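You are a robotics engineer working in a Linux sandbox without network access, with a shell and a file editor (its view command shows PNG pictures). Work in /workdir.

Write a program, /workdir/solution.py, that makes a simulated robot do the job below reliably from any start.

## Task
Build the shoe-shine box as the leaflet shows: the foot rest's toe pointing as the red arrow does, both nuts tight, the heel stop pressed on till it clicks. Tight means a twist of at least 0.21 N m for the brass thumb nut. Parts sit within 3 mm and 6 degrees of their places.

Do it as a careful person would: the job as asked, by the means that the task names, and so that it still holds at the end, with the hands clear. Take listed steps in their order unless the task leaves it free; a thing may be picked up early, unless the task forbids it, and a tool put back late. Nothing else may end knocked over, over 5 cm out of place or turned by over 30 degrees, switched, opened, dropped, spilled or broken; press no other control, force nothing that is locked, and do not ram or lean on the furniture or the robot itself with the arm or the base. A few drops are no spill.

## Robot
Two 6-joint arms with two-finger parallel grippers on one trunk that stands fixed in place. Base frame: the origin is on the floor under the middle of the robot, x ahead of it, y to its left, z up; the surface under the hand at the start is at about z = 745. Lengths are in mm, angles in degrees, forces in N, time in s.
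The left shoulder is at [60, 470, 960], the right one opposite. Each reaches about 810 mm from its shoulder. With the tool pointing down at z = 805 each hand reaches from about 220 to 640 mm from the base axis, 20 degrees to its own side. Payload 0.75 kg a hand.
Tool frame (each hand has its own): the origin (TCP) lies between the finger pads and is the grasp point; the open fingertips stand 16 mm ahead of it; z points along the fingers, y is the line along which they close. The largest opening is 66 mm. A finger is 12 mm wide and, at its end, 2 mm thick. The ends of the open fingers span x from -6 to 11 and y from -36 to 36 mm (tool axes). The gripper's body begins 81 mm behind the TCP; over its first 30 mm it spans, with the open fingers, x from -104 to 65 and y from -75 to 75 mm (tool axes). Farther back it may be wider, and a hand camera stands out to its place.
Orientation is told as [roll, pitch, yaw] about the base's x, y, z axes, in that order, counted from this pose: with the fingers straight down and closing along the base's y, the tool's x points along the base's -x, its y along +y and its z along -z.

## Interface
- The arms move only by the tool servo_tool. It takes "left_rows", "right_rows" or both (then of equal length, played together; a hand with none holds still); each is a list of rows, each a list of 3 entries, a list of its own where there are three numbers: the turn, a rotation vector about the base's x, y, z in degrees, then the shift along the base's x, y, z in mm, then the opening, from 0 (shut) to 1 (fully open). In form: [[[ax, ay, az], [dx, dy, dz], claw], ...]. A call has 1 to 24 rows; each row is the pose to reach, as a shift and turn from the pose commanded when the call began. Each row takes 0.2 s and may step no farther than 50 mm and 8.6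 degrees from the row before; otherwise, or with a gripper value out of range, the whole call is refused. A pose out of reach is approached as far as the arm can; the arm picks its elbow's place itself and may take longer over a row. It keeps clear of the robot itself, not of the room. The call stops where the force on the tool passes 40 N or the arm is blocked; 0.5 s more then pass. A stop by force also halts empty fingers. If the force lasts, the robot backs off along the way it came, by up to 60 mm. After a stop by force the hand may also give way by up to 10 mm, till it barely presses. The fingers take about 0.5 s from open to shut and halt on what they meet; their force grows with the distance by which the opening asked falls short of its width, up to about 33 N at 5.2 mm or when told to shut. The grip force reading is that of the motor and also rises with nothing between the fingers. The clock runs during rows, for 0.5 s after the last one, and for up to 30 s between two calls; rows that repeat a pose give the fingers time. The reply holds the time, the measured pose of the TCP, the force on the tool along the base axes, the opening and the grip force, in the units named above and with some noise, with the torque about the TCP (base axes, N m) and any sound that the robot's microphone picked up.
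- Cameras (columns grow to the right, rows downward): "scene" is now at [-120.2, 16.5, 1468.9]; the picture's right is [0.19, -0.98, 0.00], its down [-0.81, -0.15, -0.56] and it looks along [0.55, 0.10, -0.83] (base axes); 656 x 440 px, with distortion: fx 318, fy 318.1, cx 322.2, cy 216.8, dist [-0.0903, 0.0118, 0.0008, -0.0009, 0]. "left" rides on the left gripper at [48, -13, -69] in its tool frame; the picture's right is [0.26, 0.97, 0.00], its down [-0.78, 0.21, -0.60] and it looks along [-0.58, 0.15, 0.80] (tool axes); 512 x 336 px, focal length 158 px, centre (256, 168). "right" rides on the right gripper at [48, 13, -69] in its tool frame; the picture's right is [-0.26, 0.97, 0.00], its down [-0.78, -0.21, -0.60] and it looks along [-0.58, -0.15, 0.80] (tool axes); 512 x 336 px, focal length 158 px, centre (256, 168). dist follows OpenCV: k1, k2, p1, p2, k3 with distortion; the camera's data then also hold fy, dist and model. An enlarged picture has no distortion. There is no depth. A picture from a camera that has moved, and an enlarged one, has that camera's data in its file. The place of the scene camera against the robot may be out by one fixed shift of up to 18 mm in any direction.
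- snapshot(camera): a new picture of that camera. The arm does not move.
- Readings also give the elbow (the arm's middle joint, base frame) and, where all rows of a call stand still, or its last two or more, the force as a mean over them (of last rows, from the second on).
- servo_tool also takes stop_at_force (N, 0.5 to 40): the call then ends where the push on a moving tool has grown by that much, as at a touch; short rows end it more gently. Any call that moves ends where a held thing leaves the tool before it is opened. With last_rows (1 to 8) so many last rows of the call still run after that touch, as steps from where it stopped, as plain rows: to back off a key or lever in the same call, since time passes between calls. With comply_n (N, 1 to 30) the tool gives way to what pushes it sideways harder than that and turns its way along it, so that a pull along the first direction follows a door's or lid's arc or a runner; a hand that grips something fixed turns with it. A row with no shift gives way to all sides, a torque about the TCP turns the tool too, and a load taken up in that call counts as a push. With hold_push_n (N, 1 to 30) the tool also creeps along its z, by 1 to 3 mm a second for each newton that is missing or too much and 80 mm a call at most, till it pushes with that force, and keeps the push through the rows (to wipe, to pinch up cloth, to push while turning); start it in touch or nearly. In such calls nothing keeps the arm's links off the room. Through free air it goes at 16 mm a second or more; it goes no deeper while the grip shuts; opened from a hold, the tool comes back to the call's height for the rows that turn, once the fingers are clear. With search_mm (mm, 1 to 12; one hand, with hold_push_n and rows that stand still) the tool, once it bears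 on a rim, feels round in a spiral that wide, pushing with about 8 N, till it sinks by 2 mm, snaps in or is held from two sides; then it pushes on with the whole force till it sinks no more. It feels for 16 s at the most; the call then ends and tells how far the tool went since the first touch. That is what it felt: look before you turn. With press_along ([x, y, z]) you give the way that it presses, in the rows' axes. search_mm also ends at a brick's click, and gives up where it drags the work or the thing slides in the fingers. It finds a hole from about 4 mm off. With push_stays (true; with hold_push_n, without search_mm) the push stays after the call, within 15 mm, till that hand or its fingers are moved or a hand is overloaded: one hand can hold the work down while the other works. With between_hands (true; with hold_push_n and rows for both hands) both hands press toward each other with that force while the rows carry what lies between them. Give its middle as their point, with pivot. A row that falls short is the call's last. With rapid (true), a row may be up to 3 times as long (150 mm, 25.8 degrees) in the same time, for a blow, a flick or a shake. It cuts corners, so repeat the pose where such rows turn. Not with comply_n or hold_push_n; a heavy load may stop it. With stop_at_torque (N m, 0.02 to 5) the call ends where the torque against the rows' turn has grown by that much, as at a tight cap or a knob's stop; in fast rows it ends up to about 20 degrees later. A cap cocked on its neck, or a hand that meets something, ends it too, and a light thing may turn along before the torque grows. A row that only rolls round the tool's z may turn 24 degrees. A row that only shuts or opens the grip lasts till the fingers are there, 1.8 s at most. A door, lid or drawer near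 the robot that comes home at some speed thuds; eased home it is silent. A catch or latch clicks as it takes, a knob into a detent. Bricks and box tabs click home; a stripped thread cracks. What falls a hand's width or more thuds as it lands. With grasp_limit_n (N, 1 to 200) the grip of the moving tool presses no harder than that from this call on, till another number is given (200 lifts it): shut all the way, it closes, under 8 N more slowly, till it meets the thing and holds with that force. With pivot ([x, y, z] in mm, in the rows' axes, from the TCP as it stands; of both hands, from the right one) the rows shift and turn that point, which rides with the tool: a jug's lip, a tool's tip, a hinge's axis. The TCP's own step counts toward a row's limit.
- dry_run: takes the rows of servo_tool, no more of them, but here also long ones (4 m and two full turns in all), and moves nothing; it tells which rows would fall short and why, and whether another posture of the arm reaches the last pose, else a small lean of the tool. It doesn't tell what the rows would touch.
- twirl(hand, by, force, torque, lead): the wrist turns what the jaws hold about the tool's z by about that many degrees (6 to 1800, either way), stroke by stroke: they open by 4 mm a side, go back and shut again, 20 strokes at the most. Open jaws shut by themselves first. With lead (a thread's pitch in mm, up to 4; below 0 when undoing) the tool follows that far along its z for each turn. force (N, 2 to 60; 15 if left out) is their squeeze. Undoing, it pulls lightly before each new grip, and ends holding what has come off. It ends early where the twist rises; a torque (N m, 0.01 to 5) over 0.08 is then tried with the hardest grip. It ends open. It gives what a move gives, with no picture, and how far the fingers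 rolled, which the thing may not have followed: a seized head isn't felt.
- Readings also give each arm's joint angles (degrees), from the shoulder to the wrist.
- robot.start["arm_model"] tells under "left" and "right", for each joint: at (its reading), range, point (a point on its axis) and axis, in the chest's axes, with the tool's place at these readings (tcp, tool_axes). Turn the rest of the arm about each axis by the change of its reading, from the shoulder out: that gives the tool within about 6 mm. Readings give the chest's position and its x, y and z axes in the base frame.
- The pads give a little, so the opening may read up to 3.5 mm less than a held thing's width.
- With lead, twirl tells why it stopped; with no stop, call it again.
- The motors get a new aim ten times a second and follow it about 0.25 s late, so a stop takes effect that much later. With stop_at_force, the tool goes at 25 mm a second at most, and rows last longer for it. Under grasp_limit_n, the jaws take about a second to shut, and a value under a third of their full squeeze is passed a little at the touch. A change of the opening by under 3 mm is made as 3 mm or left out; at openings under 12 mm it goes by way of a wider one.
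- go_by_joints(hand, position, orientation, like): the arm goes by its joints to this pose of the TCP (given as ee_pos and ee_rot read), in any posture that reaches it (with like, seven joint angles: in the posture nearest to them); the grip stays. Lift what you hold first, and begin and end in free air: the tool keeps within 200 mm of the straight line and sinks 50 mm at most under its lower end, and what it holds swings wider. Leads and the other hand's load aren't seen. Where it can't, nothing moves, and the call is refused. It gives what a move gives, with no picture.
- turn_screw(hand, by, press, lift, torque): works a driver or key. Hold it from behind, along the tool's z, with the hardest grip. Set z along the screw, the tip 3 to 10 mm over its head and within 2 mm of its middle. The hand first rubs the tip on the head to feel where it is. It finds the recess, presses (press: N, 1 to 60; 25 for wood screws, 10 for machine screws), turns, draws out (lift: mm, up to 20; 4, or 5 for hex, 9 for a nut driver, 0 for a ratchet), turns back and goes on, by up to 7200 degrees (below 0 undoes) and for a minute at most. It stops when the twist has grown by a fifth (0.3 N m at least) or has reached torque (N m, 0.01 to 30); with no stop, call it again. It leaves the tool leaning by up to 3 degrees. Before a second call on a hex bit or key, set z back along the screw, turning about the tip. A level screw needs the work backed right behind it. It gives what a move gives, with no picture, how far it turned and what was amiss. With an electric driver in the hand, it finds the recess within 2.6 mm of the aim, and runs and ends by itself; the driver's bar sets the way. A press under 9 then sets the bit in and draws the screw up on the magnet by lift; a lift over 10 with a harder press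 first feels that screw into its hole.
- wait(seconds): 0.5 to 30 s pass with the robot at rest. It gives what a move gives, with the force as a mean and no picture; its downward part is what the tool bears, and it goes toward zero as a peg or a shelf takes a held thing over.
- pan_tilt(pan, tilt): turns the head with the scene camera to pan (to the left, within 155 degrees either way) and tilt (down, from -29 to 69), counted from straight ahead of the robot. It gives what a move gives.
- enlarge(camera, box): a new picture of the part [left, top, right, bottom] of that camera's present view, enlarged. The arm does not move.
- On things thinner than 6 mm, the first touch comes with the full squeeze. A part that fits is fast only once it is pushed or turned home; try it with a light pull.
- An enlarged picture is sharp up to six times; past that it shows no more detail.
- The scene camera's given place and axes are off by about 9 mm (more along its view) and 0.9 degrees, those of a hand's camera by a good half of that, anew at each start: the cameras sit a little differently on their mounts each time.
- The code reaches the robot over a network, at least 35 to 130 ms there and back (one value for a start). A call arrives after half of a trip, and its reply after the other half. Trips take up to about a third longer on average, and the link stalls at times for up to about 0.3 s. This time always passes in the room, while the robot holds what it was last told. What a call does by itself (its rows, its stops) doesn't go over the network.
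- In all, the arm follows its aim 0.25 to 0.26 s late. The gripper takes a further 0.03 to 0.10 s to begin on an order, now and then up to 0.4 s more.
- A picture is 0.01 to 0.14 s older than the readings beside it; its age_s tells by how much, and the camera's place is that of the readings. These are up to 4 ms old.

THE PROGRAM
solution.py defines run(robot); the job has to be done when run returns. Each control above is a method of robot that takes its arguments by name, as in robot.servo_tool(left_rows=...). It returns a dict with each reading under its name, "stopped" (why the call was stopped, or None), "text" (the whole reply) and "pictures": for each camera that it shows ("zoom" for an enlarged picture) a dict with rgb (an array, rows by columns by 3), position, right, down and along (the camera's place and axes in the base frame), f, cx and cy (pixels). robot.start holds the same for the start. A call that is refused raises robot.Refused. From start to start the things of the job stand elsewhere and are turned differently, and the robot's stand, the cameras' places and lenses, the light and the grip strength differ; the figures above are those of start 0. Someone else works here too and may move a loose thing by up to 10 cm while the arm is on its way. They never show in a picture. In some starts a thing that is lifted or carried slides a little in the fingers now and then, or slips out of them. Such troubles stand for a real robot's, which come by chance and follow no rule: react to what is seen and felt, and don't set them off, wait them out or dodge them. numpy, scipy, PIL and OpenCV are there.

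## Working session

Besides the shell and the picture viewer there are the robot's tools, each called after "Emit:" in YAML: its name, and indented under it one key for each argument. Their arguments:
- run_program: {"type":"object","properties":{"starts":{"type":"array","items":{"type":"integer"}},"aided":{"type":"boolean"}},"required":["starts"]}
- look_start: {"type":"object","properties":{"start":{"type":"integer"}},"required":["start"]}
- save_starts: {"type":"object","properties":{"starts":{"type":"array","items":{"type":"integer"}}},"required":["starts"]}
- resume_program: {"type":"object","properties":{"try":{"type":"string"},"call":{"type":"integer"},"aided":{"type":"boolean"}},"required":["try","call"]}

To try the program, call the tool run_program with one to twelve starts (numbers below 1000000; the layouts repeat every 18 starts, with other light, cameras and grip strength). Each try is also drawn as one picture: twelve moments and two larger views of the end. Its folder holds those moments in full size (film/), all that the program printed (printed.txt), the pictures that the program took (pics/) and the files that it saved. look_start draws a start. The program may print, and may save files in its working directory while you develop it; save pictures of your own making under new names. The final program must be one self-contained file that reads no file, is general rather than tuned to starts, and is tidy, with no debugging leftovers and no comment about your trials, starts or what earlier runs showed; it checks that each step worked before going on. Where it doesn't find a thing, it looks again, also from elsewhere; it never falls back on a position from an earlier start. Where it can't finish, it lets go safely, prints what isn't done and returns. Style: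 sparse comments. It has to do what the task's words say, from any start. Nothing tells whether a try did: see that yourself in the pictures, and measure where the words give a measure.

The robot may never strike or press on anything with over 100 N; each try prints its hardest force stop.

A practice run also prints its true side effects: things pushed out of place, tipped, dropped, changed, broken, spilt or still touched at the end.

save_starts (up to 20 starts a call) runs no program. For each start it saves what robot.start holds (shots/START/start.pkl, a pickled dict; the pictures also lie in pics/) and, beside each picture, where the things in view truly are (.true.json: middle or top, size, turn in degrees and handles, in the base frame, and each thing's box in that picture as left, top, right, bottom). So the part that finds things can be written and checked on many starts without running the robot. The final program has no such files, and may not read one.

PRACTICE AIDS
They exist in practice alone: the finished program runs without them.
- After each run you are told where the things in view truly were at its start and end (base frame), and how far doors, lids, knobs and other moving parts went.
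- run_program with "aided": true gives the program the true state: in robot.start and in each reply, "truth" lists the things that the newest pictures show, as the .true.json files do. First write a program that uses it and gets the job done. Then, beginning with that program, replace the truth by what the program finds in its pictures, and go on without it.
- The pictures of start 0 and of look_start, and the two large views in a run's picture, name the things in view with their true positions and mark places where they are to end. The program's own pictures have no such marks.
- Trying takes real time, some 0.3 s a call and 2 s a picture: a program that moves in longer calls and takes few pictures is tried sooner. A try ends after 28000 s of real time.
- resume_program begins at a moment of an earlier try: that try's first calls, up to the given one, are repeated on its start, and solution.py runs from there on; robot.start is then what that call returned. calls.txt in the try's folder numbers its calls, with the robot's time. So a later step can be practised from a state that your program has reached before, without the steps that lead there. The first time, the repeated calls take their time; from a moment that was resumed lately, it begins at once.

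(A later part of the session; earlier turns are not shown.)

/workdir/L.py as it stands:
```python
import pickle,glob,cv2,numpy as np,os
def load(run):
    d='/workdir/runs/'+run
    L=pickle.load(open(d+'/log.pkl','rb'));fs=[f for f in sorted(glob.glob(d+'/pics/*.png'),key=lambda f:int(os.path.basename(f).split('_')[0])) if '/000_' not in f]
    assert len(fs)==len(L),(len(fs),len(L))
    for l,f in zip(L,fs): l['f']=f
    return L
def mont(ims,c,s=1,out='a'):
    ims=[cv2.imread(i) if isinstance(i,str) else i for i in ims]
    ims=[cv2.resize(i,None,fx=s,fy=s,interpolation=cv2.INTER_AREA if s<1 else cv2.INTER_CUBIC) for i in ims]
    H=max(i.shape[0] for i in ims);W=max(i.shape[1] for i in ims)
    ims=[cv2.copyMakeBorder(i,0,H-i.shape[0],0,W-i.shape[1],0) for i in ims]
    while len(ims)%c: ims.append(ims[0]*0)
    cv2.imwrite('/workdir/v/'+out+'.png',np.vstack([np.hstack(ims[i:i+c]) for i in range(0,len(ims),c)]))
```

View /workdir/runs/030_start1010/film.png

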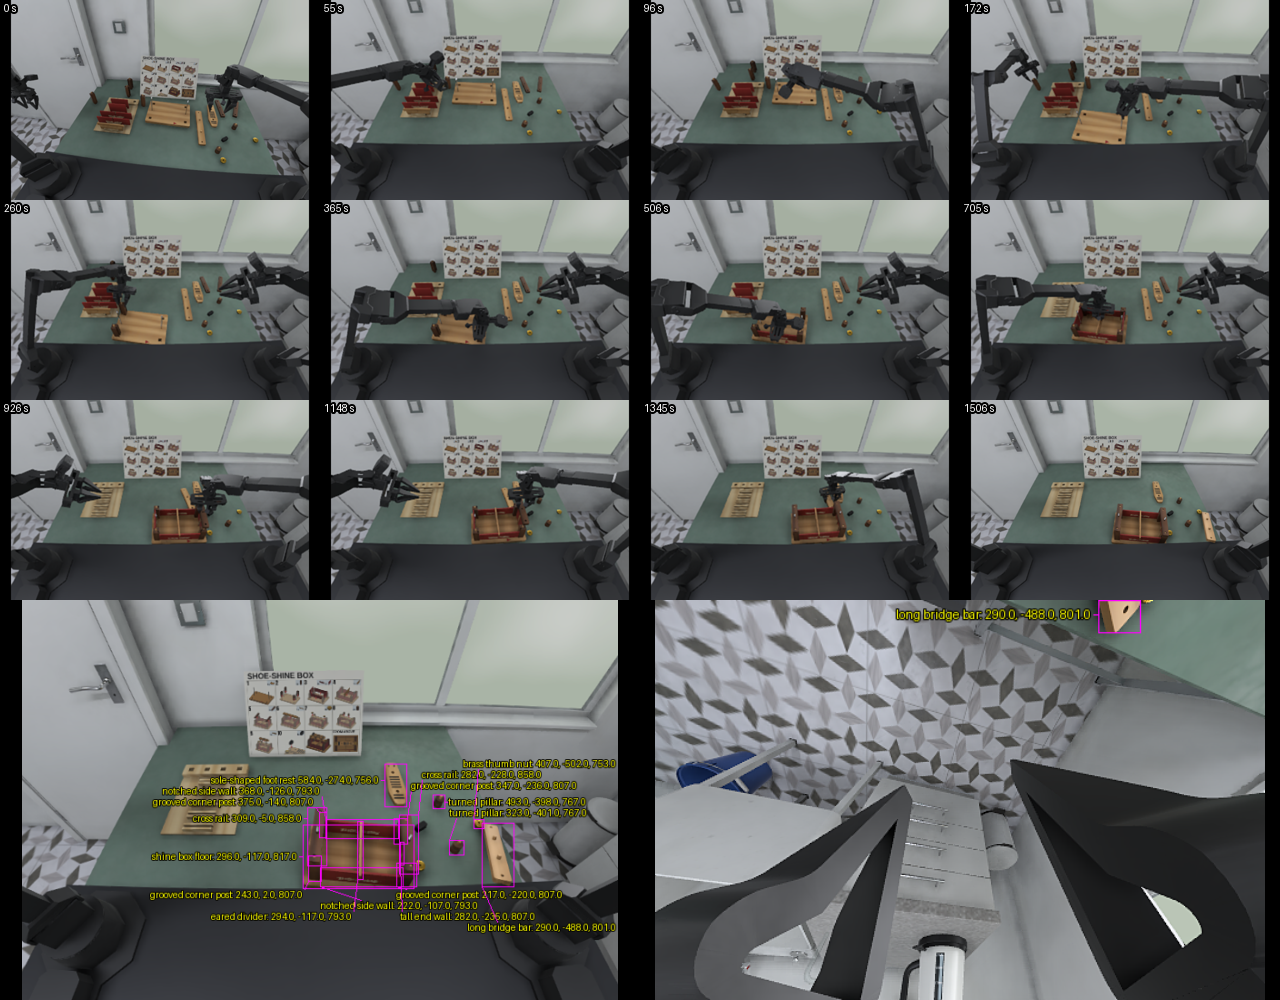

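```bash
cd /workdir; ls runs/030_start1010/dump | tr '\n' ' ' | cut -c1-900; python3 -c "
import L
L.mont(['runs/030_start1010/ov/%03d_0.jpg'%(n) for n in (267,268,285,286)],2,1.3)"; for s in 1030 1009 1010 1019; do echo == $s; grep -E -A3 "inspect . (bridge|rail|foot)" runs/030_start$s/log.txt | grep -E "inspect|fit|pick" | cut -c1-130; done
```

```text
005.pkl 007.pkl 059.pkl 060.pkl 061.pkl 062.pkl 063.pkl 064.pkl 069.pkl 072.pkl 075.pkl 078.pkl 079.pkl 082.pkl 083.pkl 090.pkl 093.pkl 096.pkl 099.pkl 102.pkl 103.pkl 106.pkl 107.pkl 110.pkl 115.pkl 118.pkl 121.pkl 124.pkl 127.pkl 130.pkl 131.pkl 134.pkl 135.pkl 140.pkl 145.pkl 148.pkl 151.pkl 154.pkl 157.pkl 158.pkl 161.pkl 169.pkl 172.pkl 175.pkl 178.pkl 181.pkl 188.pkl 191.pkl 194.pkl 197.pkl 200.pkl 209.pkl 212.pkl 215.pkl 218.pkl 221.pkl 230.pkl 233.pkl 236.pkl 239.pkl 242.pkl 249.pkl 252.pkl 255.pkl 258.pkl 261.pkl 264.pkl 267.pkl 268.pkl 269.pkl 283.pkl 284.pkl 285.pkl 286.pkl 287.pkl 292.pkl 295.pkl 298.pkl 301.pkl 304.pkl 307.pkl 321.pkl 324.pkl 327.pkl 330.pkl 333.pkl 336.pkl 339.pkl 342.pkl 345.pkl 348.pkl 351.pkl 352.pkl 357.pkl 360.pkl 363.pkl 366.pkl 369.pkl 372.pkl 375.pkl 378.pkl 381.pkl 384.pkl 387.pkl 390.pkl 393.pkl 396.pkl 399.pkl 413.pkl 416.pkl 419.pkl 422.pkl 425.
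== 1030
 435   inspect R rail(616.3 -383.4 745.0 y88.1 t0.0) t746 c184
 436    fit#272 rail:0.83/246 | T[0.0 -0.0 0.2 -0.0 -0.1 0.0] rail[0.0 -0.1 0.0 0.0 0.0 -0.0]
 472   inspect R rail(624.5 -293.1 745.0 y91.9 t0.0) t806 c202
 473    fit#295 rail:0.79/243 | T[0.0 -0.0 0.2 -0.0 -0.2 -0.0] rail[0.0 -0.1 0.0 0.0 0.0 -0.0]
 528   inspect R bridge(565.2 -108.6 744.9 y1.4 t0.0) t919 c244
 529    fit#333 brid:0.81/257 | T[0.0 0.0 -0.0 0.0 0.0 0.0] brid[-0.0 0.0 -0.0 -0.0 0.0 0.0]
 832   inspect R foot rest(672.0 -212.9 745.0 y1.3 t0.0) t1534 c419
 833    fit#459 foot:0.89/338 | T[-0.2 -0.0 0.4 -0.0 0.2 -0.0] foot[0.1 -0.1 0.1 0.0 0.0 0.0]
== 1009
== 1010
 417    inspect R bridge(483.0 -182.8 744.9 y179.7 t0.0) t731 c178
 418     fit#267 brid:0.63/281 | T[-0.0 -0.0 0.1 -0.0 0.1 0.0] brid[0.1 -0.0 0.0 0.0 0.0 0.0]
 419    inspect R bridge(510.0 -182.8 745.0 y179.8 t0.0) t737 c183
 420     fit#268 brid:0.59/282 | T[0.0 0.0 -0.1 0.0 0.0 -0.0] brid[-0.0 0.1 -0.0 -0.0 0.0 -0.0]
 462   inspect R rail(663.2 -456.0 745.0 y69.6 t0.0) t818 c198
 463    fit#287 rail:0.91/244 | T[-0.0 -0.0 0.5 -0.0 0.0 0.0] rail[0.0 0.3 0.1 -0.0 0.0 -0.0]
 555   inspect R rail(302.1 -210.6 862.9 y89.3 t2.9) t985 c247
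 556    fit#351 floo:0.57/31 divi:0.36/67 side:0.57/79 rail:0.63/262 | T[-0.2 0.4 -0.3 -1.3 0.6 0.0] floo[1.6 -0.7 -0.0 0.0 -0.1 0
 557   inspect R rail(314.1 -212.5 862.9 y89.8 t4.1) t988 c249
 558    fit#352 floo:0.60/34 divi:0.34/62 side:0.62/98 rail:0.64/334 post:0.49/42 | T[-0.3 0.0 1.4 -0.4 0.3 0.0] floo[-0.3 -1.1 0.
 670   inspect R rail(658.5 -340.6 745.0 y94.6 t0.0) t1201 c310
 671    fit#434 rail:0.93/240 | T[0.0 -0.0 0.4 0.0 0.0 -0.0] rail[0.0 0.2 0.0 -0.0 -0.0 -0.0]
 721   inspect R bridge(558.7 -193.5 744.9 y-170.6 t0.0) t1299 c348
 722    fit#466 brid:0.51/271 | T[-0.1 -0.0 0.3 -0.0 0.2 0.0] brid[0.6 -0.0 0.0 0.0 0.0 -0.0]
 723   inspect R bridge(586.8 -188.9 745.1 y-170.6 t0.0) t1302 c349
 724    fit#467 brid:0.39/274 | T[-0.2 -0.0 -0.2 -0.0 -0.1 0.0] brid[0.7 -0.0 -0.0 0.0 -0.0 0.0]
 725   inspect R bridge(613.1 -184.7 745.0 y-170.5 t0.0) t1304 c350
 726    fit#468 brid:0.38/226 | T[0.1 0.0 -0.1 0.0 0.0 -0.0] brid[-0.3 0.0 -0.0 -0.0 0.0 0.0]
 727   inspect R bridge(591.4 -188.4 745.0 y-170.5 t0.0) t1307 c351
 728    fit#469 brid:0.39/275 | T[0.1 0.0 0.1 0.0 0.0 -0.0] brid[-0.2 0.0 0.0 -0.0 0.0 -0.0]
 729   inspect R bridge(619.5 -183.6 745.1 y-170.6 t0.0) t1310 c352
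 730    fit#470 brid:0.29/255 | T[-0.1 -0.0 -0.2 -0.0 -0.1 0.0] brid[0.1 -0.0 -0.0 0.0 -0.0 0.0]
 743   inspect R bridge(490.7 -204.8 744.9 y9.3 t0.0) t1339 c359
 744    fit#479 brid:0.86/284 | T[-0.0 0.0 0.1 0.1 0.1 0.0] brid[-0.1 -0.1 0.0 0.0 -0.0 0.0]
 781   inspect R bridge(273.9 -497.2 745.0 y-30.0 t0.0) t1415 c373
 782    fit#499 brid:0.35/275 | T[-0.4 0.0 0.9 -0.0 -0.1 0.0] brid[-1.4 -0.1 0.1 -0.0 0.0 0.0]
 784   inspect R bridge(339.8 -530.9 745.1 y148.0 t0.0) t1419 c376
 785    fit#500 brid:0.28/285 | T[-0.2 0.0 -0.5 -0.0 0.1 -0.0] brid[0.7 -0.0 -0.1 0.0 0.0 0.0]
 794   inspect R bridge(234.4 -506.0 744.9 y160.6 t0.0) t1433 c383
 795    fit#509 brid:0.09/255 | T[-0.2 0.0 0.4 -0.0 0.0 -0.0] brid[0.1 -0.0 0.1 0.0 0.0 -0.1]
 797   inspect R bridge(280.5 -504.7 745.1 y153.4 t0.0) t1437 c385
 798    fit#510 brid:0.35/273 | T[-0.6 -0.2 2.6 -0.1 -0.2 -0.0] brid[1.3 -0.8 0.3 0.0 -0.0 -0.2]
 799   inspect R bridge(271.2 -507.5 745.8 y155.9 t0.0) t1439 c385
 800    fit#511 brid:0.32/259 | T[-0.3 -0.0 0.8 0.0 0.1 0.0] brid[0.8 -0.1 0.1 -0.0 0.0 0.0]
 802   inspect R bridge(341.9 -531.4 745.0 y147.5 t0.0) t1443 c388
 803    fit#512 brid:0.27/269 | T[-0.1 -0.0 1.4 -0.0 -0.0 0.0] brid[0.3 -0.0 0.2 0.0 0.0 0.1]
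 805   inspect R bridge(385.9 -559.5 745.1 y149.9 t0.0) t1447 c390
 806    fit#513 brid:0.16/277 | T[-0.0 -0.1 1.4 -0.0 0.0 0.0] brid[0.1 -0.4 0.2 0.0 -0.0 0.4]
== 1019
 515   inspect R rail(453.4 -489.8 745.0 y15.0 t0.0) t902 c233
 516    fit#322 rail:0.85/245 | T[0.0 0.0 -0.3 -0.0 -0.0 0.0] rail[-0.0 -0.1 -0.0 0.0 -0.0 0.0]
 585    inspect R foot rest(589.8 -323.2 745.1 y-0.8 t0.0) t1025 c267
 586     fit#363 foot:0.90/248 | T[0.0 -0.0 0.2 -0.0 -0.1 -0.0] foot[0.1 0.0 0.0 -0.0 0.0 -0.0]
 604    inspect R rail(773.2 -456.2 745.0 y167.1 t0.0) t1056 c270
 605     fit#366 rail:0.87/256 | T[-0.2 0.0 -0.3 0.1 0.0 -0.1] rail[-0.2 0.1 -0.0 -0.0 -0.0 0.2]
 619   inspect R rail(728.0 -455.3 745.0 y136.2 t0.0) t1084 c278
 620    fit#376 rail:0.88/259 | T[0.1 0.0 -0.2 -0.0 -0.0 -0.0] rail[0.0 -0.1 -0.0 -0.0 -0.0 0.0]
 668   inspect R bridge(560.6 -216.9 744.9 y179.3 t0.0) t1185 c308
 669    fit#405 brid:0.90/280 | T[-0.0 0.0 -0.3 0.1 0.2 0.0] brid[0.2 0.1 -0.0 -0.0 0.0 0.0]
 976   inspect R foot rest(527.1 -352.8 745.0 y120.3 t0.0) t1814 c505
 977    fit#536 foot:0.90/235 | T[0.0 -0.0 0.2 -0.0 -0.1 -0.0] foot[-0.1 -0.1 0.0 0.0 -0.0 0.0]
```

View /workdir/v/a.png

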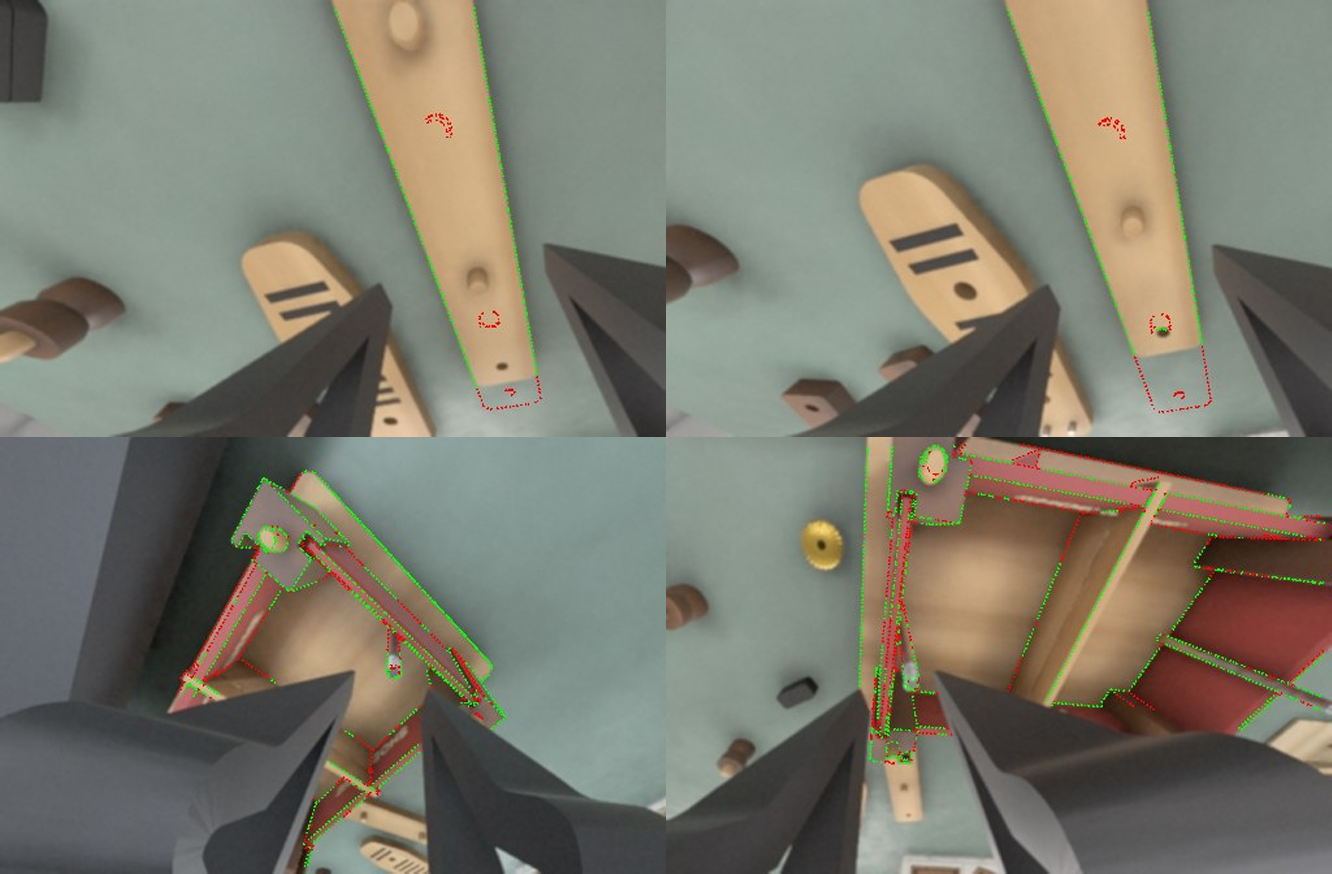

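```bash
cd /workdir; awk '$1>=742 && $1<=826' runs/030_start1010/log.txt | grep -vE "fit#.*\| (T|rack|foot|rail|pill|nut|heel)\[[^]]*\]$" | sed -E 's/ (side|end |post|divi):[0-9.]+\/[0-9]+//g' | cut -c1-170 | grep -vE "park|CK|search" | head -90; awk '$1>=724 && $1<=742' runs/030_start1009/log.txt | grep -vE "fit#.*\| (T|rack|foot|rail|pill|nut|heel)\[[^]]*\]$" | cut -c1-150 | head -30
```

```text
 743   inspect R bridge(490.7 -204.8 744.9 y9.3 t0.0) t1339 c359
 744    fit#479 brid:0.86/284 | T[-0.0 0.0 0.1 0.1 0.1 0.0] brid[-0.1 -0.1 0.0 0.0 -0.0 0.0]
 744    -> True
 744   -> True
 744  pick R bridge(489.6 -205.0 745.4 y9.4 t0.0) g(4.0 0.0 20.5 y0.0 t0.0) t1339 c360
 746     mv miss [-0.05  0.63  0.81] [ 0.06 -0.09  0.27] F [-4.7 -1.3  0.5] w 53.4
 747     mv miss [1.27 0.86 3.01] [ 0.23 -0.36  0.05] F [-0.5  0.8  1.6] w 53.4
 748     mv miss [ 0.85 -0.45  0.36] [-0.08 -0.31  0.07] F [ 0.8 -0.1  1.4] w 53.4
 753   fit#480 brid:0.30/254 | brid[1.1 -0.1 -0.9 0.2 -1.2 2.5]
 753   fit#481 brid:0.34/248 | brid[7.5 0.5 -5.9 0.1 -12.2 1.8]
 753   fit#482 brid:0.50/234 | brid[12.2 0.1 0.4 -0.2 -32.3 -0.0]
 753  insert R bridge (0.0 0.0 119.0 y180.0 t0.0) t1356 c360
 761   fit#483 brid:0.49/207 | brid[-0.7 -0.5 3.6 -0.5 -3.2 -0.2]
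 761   fit#484 brid:0.56/211 | brid[-5.5 -0.2 4.2 0.1 -3.1 -0.2]
 764   fit#487 floo:0.11/102 brid:0.54/348 rail:0.13/281 rail:0.13/279 | T[-3.2 0.8 -2.4 0.4 -0.4 -0.3] brid[-0.0 -0.2 -0.1 -0.9 0.4 -0.0] floo[2.6 -0.7 -0.1 -0.0 -0.0 -0
 764  PRINT Setback: the box is not where it was
 764  recover t1379 c364
 765   resurvey t1384 c364
 773    fit#488 floo:0.07/199 rail:0.09/269 rail:0.07/256 | floo[3.9 -2.8 -1.2 -0.1 0.1 -0.7]
 773  go_on_with R t1392 c370
 773   set_aside R t1392 c370
 773    put R (275.0 -500.0 745.0 y-30.0 t0.0) t1392 c372
 775     fit#496 brid:0.16/218 | brid[1.5 0.9 2.1 0.4 0.3 -0.1]
 775     fit#497 brid:0.24/223 | brid[3.3 0.1 9.2 -0.9 5.2 0.5]
 775     fit#498 brid:0.19/171 | brid[-0.1 -1.0 41.1 0.6 29.3 1.2]
 776       mv miss [-0.72  2.55  5.44] [ 0.55  0.54 -0.01] F [ 0.1  2.5 20.1] w 33.6
 777       mv miss [-1.41  3.01  4.67] [ 0.77  0.72 -0.05] F [-1.8  5.3 23. ] w 31.4
 777     let_go R t1408 c373
 780  bring_floor R t1412 c373
 780  approach R bridge(273.9 -497.2 745.0 y-30.0 t0.0) g(5.2 0.0 20.0 y0.0 t6.0) t1412 c373
 781   inspect R bridge(273.9 -497.2 745.0 y-30.0 t0.0) t1415 c373
 782    fit#499 brid:0.35/275 | T[-0.4 0.0 0.9 -0.0 -0.1 0.0] brid[-1.4 -0.1 0.1 -0.0 0.0 0.0]
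 783    -> False
 783   -> False
 783  approach R bridge(339.8 -530.9 745.1 y148.0 t0.0) g(-4.0 -0.0 20.5 y0.0 t0.0) t1415 c376
 784   inspect R bridge(339.8 -530.9 745.1 y148.0 t0.0) t1419 c376
 785    fit#500 brid:0.28/285 | T[-0.2 0.0 -0.5 -0.0 0.1 -0.0] brid[0.7 -0.0 -0.1 0.0 0.0 0.0]
 786    lose bridge(339.8 -530.9 745.1 y148.0 t0.0) t1419 c378
 786  PRINT Setback: the bridge is not where it was
 786  recover t1419 c378
 786   resurvey t1419 c378
 793    fit#501 floo:0.70/131 rail:0.63/262 rail:0.76/265 | floo[0.2 0.3 -0.3 0.1 -0.1 -0.0]
 793  approach R bridge(234.4 -506.0 744.9 y160.6 t0.0) g(-8.5 -0.0 17.8 y180.0 t24.0) t1424 c382
 794   inspect R bridge(234.4 -506.0 744.9 y160.6 t0.0) t1433 c383
 795    fit#509 brid:0.09/255 | T[-0.2 0.0 0.4 -0.0 0.0 -0.0] brid[0.1 -0.0 0.1 0.0 0.0 -0.1]
 796    -> False
 796   -> False
 796  approach R bridge(280.5 -504.7 745.1 y153.4 t0.0) g(-5.2 -0.0 20.0 y180.0 t6.0) t1433 c384
 797   inspect R bridge(280.5 -504.7 745.1 y153.4 t0.0) t1437 c385
 798    fit#510 brid:0.35/273 | T[-0.6 -0.2 2.6 -0.1 -0.2 -0.0] brid[1.3 -0.8 0.3 0.0 -0.0 -0.2]
 798    -> False
 798   -> False
 798  approach R bridge(271.2 -507.5 745.8 y155.9 t0.0) g(-5.2 -0.0 20.0 y180.0 t6.0) t1437 c385
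 799   inspect R bridge(271.2 -507.5 745.8 y155.9 t0.0) t1439 c385
 800    fit#511 brid:0.32/259 | T[-0.3 -0.0 0.8 0.0 0.1 0.0] brid[0.8 -0.1 0.1 -0.0 0.0 0.0]
 801    -> False
 801   -> False
 801  approach R bridge(341.9 -531.4 745.0 y147.5 t0.0) g(-4.0 -0.0 20.5 y0.0 t0.0) t1439 c388
 802   inspect R bridge(341.9 -531.4 745.0 y147.5 t0.0) t1443 c388
 803    fit#512 brid:0.27/269 | T[-0.1 -0.0 1.4 -0.0 -0.0 0.0] brid[0.3 -0.0 0.2 0.0 0.0 0.1]
 804    -> False
 804   -> False
 804  approach R bridge(385.9 -559.5 745.1 y149.9 t0.0) g(-4.0 -0.0 20.5 y0.0 t0.0) t1443 c390
 805   inspect R bridge(385.9 -559.5 745.1 y149.9 t0.0) t1447 c390
 806    fit#513 brid:0.16/277 | T[-0.0 -0.1 1.4 -0.0 0.0 0.0] brid[0.1 -0.4 0.2 0.0 -0.0 0.4]
 807    lose bridge(385.9 -559.5 745.1 y149.9 t0.0) t1447 c392
 807  PRINT Setback: the bridge is not where it was
 807  recover t1447 c392
 807   resurvey t1447 c392
 814    fit#514 floo:0.69/130 rail:0.62/261 rail:0.76/265 | floo[0.2 0.3 -0.3 0.1 -0.1 -0.0]
 814  approach R bridge(234.4 -505.8 744.9 y160.6 t0.0) g(-8.5 -0.0 17.8 y180.0 t24.0) t1452 c397
 815   STOPPED servo_tool stopped in row 13 (right hand): the force on the tool passed its limit at 48 N (the readings are from after the stop); the commanded pose is now
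 815  PRINT Setback: stopped in row 13 (right hand): the force on the tool passed its limit at 48 N (the readings are from after the stop); the commanded pose is now the 
 815  recover t1462 c397
 815   resurvey t1462 c397
 816     reset R t1465 c397
 823    fit#522 floo:0.70/131 rail:0.62/262 rail:0.76/266 | floo[0.2 0.3 -0.4 0.1 -0.1 -0.0]
 823    fit#524 brid:0.36/211 | brid[-1.6 -0.9 -0.0 0.0 0.0 1.7]
 823  approach R bridge(236.2 -505.5 744.8 y162.3 t0.1) g(-7.5 -0.0 18.7 y180.0 t18.0) t1466 c399
 824   STOPPED servo_tool stopped in row 12 (right hand): the force on the tool passed its limit at 48 N (the readings are from after the stop); the commanded pose is now
 824  PRINT Setback: stopped in row 12 (right hand): the force on the tool passed its limit at 48 N (the readings are from after the stop); the commanded pose is now the 
 824  recover t1471 c399
 824   resurvey t1471 c399
 825     reset R t1474 c399
 724     fit#600  | divi[0.0 -0.0 0.0 0.0 0.0 0.0]
 724     fit#601  | divi[0.1 -0.0 0.1 0.0 0.2 0.0]
 724     fit#602  | divi[0.3 -0.1 0.6 0.0 0.7 0.1]
 724     fit#603 floo:0.33/378 divi:0.11/336 side:0.41/576 side:0.02/82 end :0.61/287 end :0.44/496 post:0.08/222 post:0.47/577 post:0.08/449 post:0.5
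 724       off [3.5 0.5 16.4 -1.5 -0.1 -0.3]
 724  PRINT Setback: the divider doesn't go in
 724  recover t1578 c656
 726   resurvey t1588 c656
 726    park L t1588 c656
 728    park R t1599 c656
 736    fit#604 floo:0.54/207 side:0.73/295 side:0.02/260 end :0.67/153 end :0.37/184 post:0.13/187 post:0.66/192 post:0.16/146 post:0.71/154 | floo[-
 736    fit#606 brid:0.67/307 | brid[0.2 -0.1 -0.1 -0.0 -0.0 0.0]
 736    search t1607 c659
 736  CK
 736  go_on_with L t1607 c659
 736   set_aside L t1607 c659
 736    put L (452.0 399.8 749.8 y89.6 t0.8) t1607 c659
 738     STOPPED servo_tool stopped in row 8 (left hand): the force on the tool passed its limit at 47 N (the readings are from after the stop); the c
 738  PRINT Setback: stopped in row 8 (left hand): the force on the tool passed its limit at 47 N (the readings are from after the stop); the commande
 738  recover t1617 c659
 739   resurvey t1618 c659
 739    park L t1618 c659
 741     reset L t1626 c659
 742    park R t1626 c659
```

```bash
cd /workdir; ls; wc -l src/*.py; cat mk.sh; cat src/g_sight.py
```

```text
L.py
log.txt
m.py
mk.sh
pics
runs
shots
solution.py
src
start0
t1.py
t10.py
t11.py
t12.py
t13.py
t14.py
t15.py
t16.py
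t17.py
t18.py
t19.py
t2.py
t20.py
t21.py
t22.py
t23.py
t24.py
t25.py
t26.py
t27.py
t28.py
t29.py
t3.py
t30.py
t31.py
t32.py
t33.py
t34.py
t35.py
t36.py
t37.py
t38.py
t39.py
t4.py
t40.py
t41.py
t42.py
t43.py
t44.py
t45.py
t46.py
t47.py
t5.py
t6.py
t7.py
t8.py
t9.py
v
x
   200 src/a_geom.py
    76 src/b_parts.py
   212 src/c_vision.py
   209 src/d_find.py
   347 src/e_arm.py
   310 src/f_plan.py
   291 src/g_sight.py
   423 src/h_work.py
   170 src/i_job.py
  2238 total
#!/bin/bash
# mk.sh [checkpoint [experiment file]]
cd /workdir; { cat src/*.py; if [ -n "$1" ]; then echo "RESUME='$1'"; else echo RESUME=None; fi; cat x/tail.py; [ -n "$2" ] && cat $2; } > solution.py; python3 -c "import solution"


# ---------------------------------------------------------------- knowing where things are

OFFSET_SPREAD = np.array([0.9, 0.5, 0.7, 2.3, 1.6, 2.2]) * DEG
TOOL_SPREAD = spread(1.5, 0.4)


def around(point, radius, height=0.0):
    return np.asarray(point) + np.array([(a * radius, b * radius, z) for a, b in CORNERS for z in (0, height)])


def outline(thing, margin=0.0):
    return apply(thing.world, box(*zip(thing.model.low - margin, thing.model.high + margin), 0)[0])


def shift_between(A, B, model):
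    return norm(apply(A, model.body) - apply(B, model.body), axis=1).max()


def look_alikes(thing):
    """Changes of pose that leave most of a thing's outline as it is."""
    if thing.kind == "post":
        return [flat(0, 0, 0, a * DEG) for a in (22, 45, -22)] if thing.world[2, 2] > 0.7 else [pose((0, 0, 112), rot_x(np.pi))]
    if thing.kind in ("rail", "bridge", "foot rest"):
        return [pose(d * thing.model.lengthwise) for d in (-28, -14, 14, 28)] + [flat(5, 0, 0, np.pi)] * (thing.kind == "foot rest")
    return []


class Bench(Rig):
    """The robot with its knowledge of the table."""

    def __init__(self, robot):
        super().__init__(robot)
        self.floor, self.leaflet, self.rack = (Frame(EYE, kind=k) for k in ("floor", "leaflet", "rack"))
        self.things, self.lost, self.shunned, self.table, self.looks = [], [], [], None, Counter()
        self.ready = self.surveyed = False

    def present(self):
        return [t for t in self.things if not set(t.chain()) & set(self.lost)]

    def lose(self, thing):
        """The next survey looks for the thing, and elsewhere than where it was thought to be."""
        thing.attach(None)
        self.lost.append(thing)
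        self.shunned.append(thing.world)

    def obstacles(self, arm):
        return [t for t in self.present() if t is not arm.held] + self.other(arm).solids()

    def travel(self, arm, M, alone=True):
        """Goes to a pose by a free way; when working alone, the other arm makes room if it has to."""
        goal, other = arm.ik(M, True), self.other(arm)
        if goal is None:
            raise Setback("the %s arm doesn't reach" % arm.name)
        path = arm.route(goal, self.obstacles(arm))
        if alone and (path is None or apart((arm, other), (goal, other.q)) < 45):
            self.park(other)
            path = arm.route(goal, self.obstacles(arm))
        self.follow(arm, path)
        if arm.adrift:
            self.reset(arm)
        arm.bias = EYE
        arm.read(self.reply)

    def park(self, arm):
        M = pose((200, 700 * arm.side, 1060), rot_z(59 * DEG * arm.side) @ DOWN)
        if norm(arm.tool.world[:3, 3] - M[:3, 3]) > 60:
            self.travel(arm, M, False)

    def sweep_both(self, x, y, z, yaw):
        goals = [arm.ik(pose((x, y * arm.side, z), rot_z(yaw * DEG * arm.side) @ DOWN)) for arm in self.arms]
        n = max(len(arm.sweep(arm.q, q)) for arm, q in zip(self.arms, goals))
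        starts = [arm.reading for arm in self.arms]
        self.send({arm: arm.aims([*np.linspace(arm.q, q, n + 1)[1:], q]) for arm, q in zip(self.arms, goals)})
        for arm, start in zip(self.arms, starts):
            arm.learn(start)

    @staticmethod
    def overlook(arm, point, distance, pitch, swing=0, roll=0, off=17):
        """A tool pose whose camera sees the point from this far, `pitch` degrees off the plumb."""
        R = rot_z(heading(arm, point) + swing * DEG) @ rot_y(-pitch * DEG) @ DOWN @ rot_z(roll * DEG) @ rot_y(off * DEG)
        return pose(point - R @ (arm.mount[:3, 3] + distance * rot_y(-off * DEG)[:, 2]), R)

    def viewpoints(self, arm, point, distance, lowest):
        """Free poses above `lowest` that show the point, the steepest first."""
        obstacles = self.obstacles(arm)
        for pitch, farther in itertools.product(range(10, 75, 10), (1, 1.25)):
            M = self.overlook(arm, point, distance * farther, pitch)
            q = arm.ik(M)
            if q is not None and M[2, 3] > lowest and q[2] > 22 * DEG and arm.clearance(q, 66, obstacles) > 25:
                yield M

    def calibrate_mounts(self):
        """Places each hand camera against its own fingers."""
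        self.sweep_both(280, 520, 1020, -20)
        cameras, pairs = {arm: Frame(arm.mount, arm.tool) for arm in self.arms}, {arm: [] for arm in self.arms}
        for opening in (26, 46, 66):
            for arm in self.arms:
                arm.opening = opening
            self.send({arm: [arm.aim] * 3 for arm in self.arms})
            for arm in self.arms:
                picture = self.enlarge(arm.name, np.array([[96, 90], [416, 300]]), HAND_SIZE)
                pairs[arm].append((View(picture, cameras[arm]), Frame(EYE, arm.tool, fingers(arm.width, FINGER))))
        for arm, camera in cameras.items():
            fit(pairs[arm], {camera: spread(3.5, 0.6)}, reach=50, rounds=(14,))
            fit(pairs[arm], {camera: spread(2, 0.3)}, reach=14)
            arm.mount = camera.local

    def table_view(self):
        boxes = [box(x, y, (TABLE_Z, 830), 0)[0] for x in ((230, 540), (500, 860)) for y in ((-600, -170), (-200, 250), (220, 680))]
        return self.scene_view(mosaic([self.scene_picture(b) for b in boxes]))

    def first_survey(self):
        self.sweep_both(200, 700, 1060, 59)
        self.robot.pan_tilt(pan=(0, 8, -8)[self.looks[self.head] % 3], tilt=48)
        self.looks[self.head] += 1
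        self.lens = self.robot.snapshot(camera="scene")["pictures"]["scene"]
        axes = Rotation.from_matrix(np.c_[self.lens["right"], self.lens["down"], self.lens["along"]]).as_matrix()
        self.head.local = pose(self.lens["position"], axes)
        view, floor, leaflet, rack = self.table_view(), self.floor, self.leaflet, self.rack
        view.cloth = self.cloth = cloth_tone(view)
        floor.local = next(Survey(view).poses(floor, [], 1), EYE)
        if floor.local is EYE:
            raise Setback("the floor of the box is not in sight")
        fit([(view, floor)], {self.head: spread((9, 9, 14), 0.7), floor: loose(floor, 6, 4)}, [], 25, (8, 5, 4))
        floor.local = by_arrow(floor, [view])
        survey = Survey(view)
        leaflet.local = survey.leaflet()
        fit([(view, leaflet)], {leaflet: loose(leaflet, 12, 1.5)}, [], 30, (6,))
        self.things = [floor, leaflet, rack] + [Frame(flat(x, 0, 6, np.pi / 2), rack, kind=kind) for x, kind in RACK_SLOTS]
        self.lost = locate([rack], self.things, survey)
        known = self.present()
        fit([(view, t) for t in known], {self.head: spread(3, 0.3), **{t: loose(t, 2, 1) for t in known if not t.parent}}, known)
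        parts = [Frame(EYE, kind=kind) for kind, count in KIT.items() for _ in range(count)]
        self.things += parts
        self.table = survey.table
        self.lost = locate(self.lost + parts, self.things, Survey(view, self.table))

    def floor_sightings(self, arm):
        """Views of the floor from unlike postures, each with the joint readings."""
        centre, sightings = apply(self.floor.world, (0, 0, 21)), []
        for swing, roll, pitch in ((0, 0, 35), (-25, 60, 50), (25, 130, 25), (0, 0, 60), (25, -60, 45), (-25, -130, 30)):
            for more, distance in itertools.product((0, 8, -8, 16, 24), (340, 300, 400)):
                M = self.overlook(arm, centre, distance, pitch + more, swing, roll)
                q = arm.ik(M)
                if q is not None and arm.strain(q) < 2.5 and M[2, 3] > 950 and arm.clearance(q, 66, self.obstacles(arm), None, 60) > 55:
                    self.follow(arm, arm.sweep(arm.q, q))
                    view = self.hand_view(arm, around(centre, 180))
                    view.frame.parent = view.blockers[0].parent = Frame(arm.tool.world)
                    sightings.append((arm, arm.reading, view))
                    break
        self.follow(arm, arm.sweep(arm.q, arm.ik(pose((200, 700 * arm.side, 1060), rot_z(59 * DEG * arm.side) @ DOWN))))
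        arm.cloth = np.median([cloth_tone(view) for _, _, view in sightings], axis=0)
        return sightings

    def calibrate_joints(self):
        """Finds the joint offsets with which both arms see the floor in one place, and moves the survey there."""
        floor, things = self.floor, self.present()
        sightings = [s for arm in self.arms for s in self.floor_sightings(arm)]
        for doubt, reach in ((1, 45), (0.3, 16), (0.1, None)):
            seen = []
            for arm, reading, view in sightings:
                tool, J = view.frame.parent, arm.jacobian(reading) * OFFSET_SPREAD
                tool.local, view.cloth = arm.fk(reading + arm.offsets), arm.cloth
                cov = doubt ** 2 * (J @ J.T + np.diag(spread(6, 0.5) ** 2)) + np.diag(TOOL_SPREAD ** 2)
                if fit([(view, floor)], {tool: cov}, things, reach, (8, 5))[0][0].share() > 0.4:
                    seen.append((arm, reading, tool.local))
            if min(sum(s[0] is arm for s in seen) for arm in self.arms) < 2:
                raise Setback("the hand cameras don't find the floor of the box")

            def misses(x):
                offsets = {arm: x[6 * k:6 * k + 6] * OFFSET_SPREAD for k, arm in enumerate(self.arms)}
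                G = floor.world @ flat(10 * x[12], 10 * x[13], 0, x[14] * DEG) @ inv(floor.world)
                r = [untwist(inv(arm.fk(reading + offsets[arm])) @ G @ M) / spread(0.9, 0.25) for arm, reading, M in seen]
                return np.concatenate([x] + [v / (1 + v @ v / 25) ** 0.25 for v in r]), offsets, G

            _, offsets, G = misses(least_squares(lambda x: misses(x)[0], np.zeros(15)).x)
            for frame in [self.head] + [t for t in self.things if not t.parent]:
                frame.local = G @ frame.local
            self.table = (self.table @ G[:2, :2].T + G[:2, 3]).astype(np.float32)
            for arm in self.arms:
                arm.offsets = offsets[arm]
                arm.read(self.reply)
        floor.local = by_arrow(floor, [view for _, _, view in sightings])

    def prepare(self):
        for arm in self.arms:
            self.reset(arm)
        self.calibrate_mounts()
        self.first_survey()
        self.calibrate_joints()
        before = self.floor.world
        self.resurvey()
        if shift_between(before, self.floor.world, self.floor.model) > 8:
            raise Setback("the floor of the box moved while the arms were calibrated on it")
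        self.ready = True

    def resurvey(self):
        """Checks the things on the table against a new view from above, and looks for those that are gone."""
        for arm in self.arms:
            self.park(arm)
        view = self.table_view()
        for thing in [t for t in self.present() if t.parent is None and t is not self.leaflet]:
            before = thing.local
            if colour_share(view, thing, self.present())[1] > 0.35:
                if judge(thing, self.present(), [view], 8) < 0.4:
                    self.lost.append(thing)
                if shift_between(before, thing.local, thing.model) < 5:
                    thing.local = before
        if self.lost:
            self.lost = locate(self.lost, self.things, Survey(view, self.table), self.shunned)
        self.shunned, self.surveyed = [], True
        self.search()

    def search(self):
        """Looks over the table with the hand cameras until nothing is lost."""
        points = [np.array([x, y, TABLE_Z]) for x in (310, 520, 730) for y in range(-450, 700, 220)]
        while self.lost and points:
            last = (self.rack if self.lost[0].local is EYE else self.lost[0]).world[:3, 3]
            point = points.pop(np.argmin(norm(points - last, axis=1)))
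            arm = self.arms[int(point[1] < 0)]
            M = None if arm.held else next(self.viewpoints(arm, point, 320, 930), None)
            if M is not None:
                self.travel(arm, M)
                self.lost = locate(self.lost, self.things, Survey(self.hand_view(arm, around(point, 160, 80)), self.table))

    def sight(self, arm, views, subjects, free, reach=None):
        """Fits the free frames and the arm's tool to the views; returns how well each subject fits, with what it carries."""
        things = self.present()
        subjects = [t for t in things if set(subjects) & set(t.chain())]
        arm.tool.local = arm.fk(arm.q)
        free = {arm.tool: TOOL_SPREAD, **free, **{v.frame.chain()[-1]: spread(1, 0.15) for v in views if v.frame.parent is not arm.tool}}
        edges, _ = fit([(v, t) for v in views for t in subjects], free, things, reach)
        arm.bias = inv(arm.fk(arm.q)) @ arm.tool.local
        own = {t: [e for e in edges if t in e.thing.chain()] for t in subjects}
        return {t: sum(e.support() for e in own[t]) / max(sum(e.count for e in own[t]), 12) for t in subjects}

    def sight_box(self, arm, views, free, doubt=(2, 0.7), reach=16, least=0.24):
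        floor = self.floor
        shares = self.sight(arm, views, [floor, *free], {**free, floor: loose(floor, *doubt, 0.05, 0.02)}, reach)
        if shares[floor] < least:
            raise Setback("the box is not where it was")
        return shares

    def turn_post(self, post, views):
        """Gives the post the quarter turn in which its grooves are seen."""
        start, trials = post.local, []
        for turn in QUARTER_TURNS:
            post.local = start @ turn
            edges = [Edges(view, post, self.present(), 4, 3000) for view in views]
            trials.append((sum(e.support(2) - 0.4 * e.count for e in edges), post.local))
        post.local = max(trials, key=lambda t: t[0])[1]

    def refit(self, thing, view, reach):
        """Fits the thing from its present pose and from those that look much the same."""
        start, trials = thing.local, []
        for change in [EYE] + look_alikes(thing):
            thing.local = start @ change
            score = judge(thing, self.present(), [view], reach)
            if thing.kind == "post":
                self.turn_post(thing, [view])
                score = judge(thing, self.present(), [view], reach // 2)
            trials.append((score + 0.015 * (change is EYE), thing.local))
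        thing.local = max(trials, key=lambda t: t[0])[1]

    def inspect(self, arm, thing):
        """Refits a resting thing from the hand camera; tells whether it is still about where it was."""
        base, before, kept = thing.parent or thing, thing.world, {t: t.local for t in thing.chain()}
        view = self.hand_view(arm, outline(thing, 14))
        reach = int(min(10 * view.f / norm(view.frame.world[:3, 3] - apply(before, thing.model.centre)), 50))
        self.refit(base, view, reach)
        free = {base: loose(base, 3, 3, *leeway(base))}
        if thing is not base:
            free[thing] = spread((6, 0.4, 0.1), (1.5, 0.1, 0.4)) if base is self.rack else spread(1.5, 2)
        share = self.sight(arm, [view], [base], free, 10)[thing]
        least = 0.2 if thing.kind in WALLS else max(0.45 - 0.05 * self.looks[thing], 0.35)
        self.looks[thing] += 1
        if share > least and colour_share(view, thing, self.present())[0] > 0.45:
            return shift_between(before, thing.world, thing.model) < 9 and (norm(arm.bias[:3, 3]) < 5 or self.looks[thing] > 2)
        for frame, local in kept.items():
            frame.local = local
        arm.bias = EYE
        arm.read(self.reply)
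        if thing is base:
            view = self.hand_view(arm, around(before[:3, 3], 130 + thing.model.radius, 60))
            if not locate([thing], self.present(), Survey(view, self.table)):
                return False
        if thing is base or self.looks[thing] > 2:
            self.lose(thing)
        raise Setback("the %s is not where it was" % thing.kind)
```

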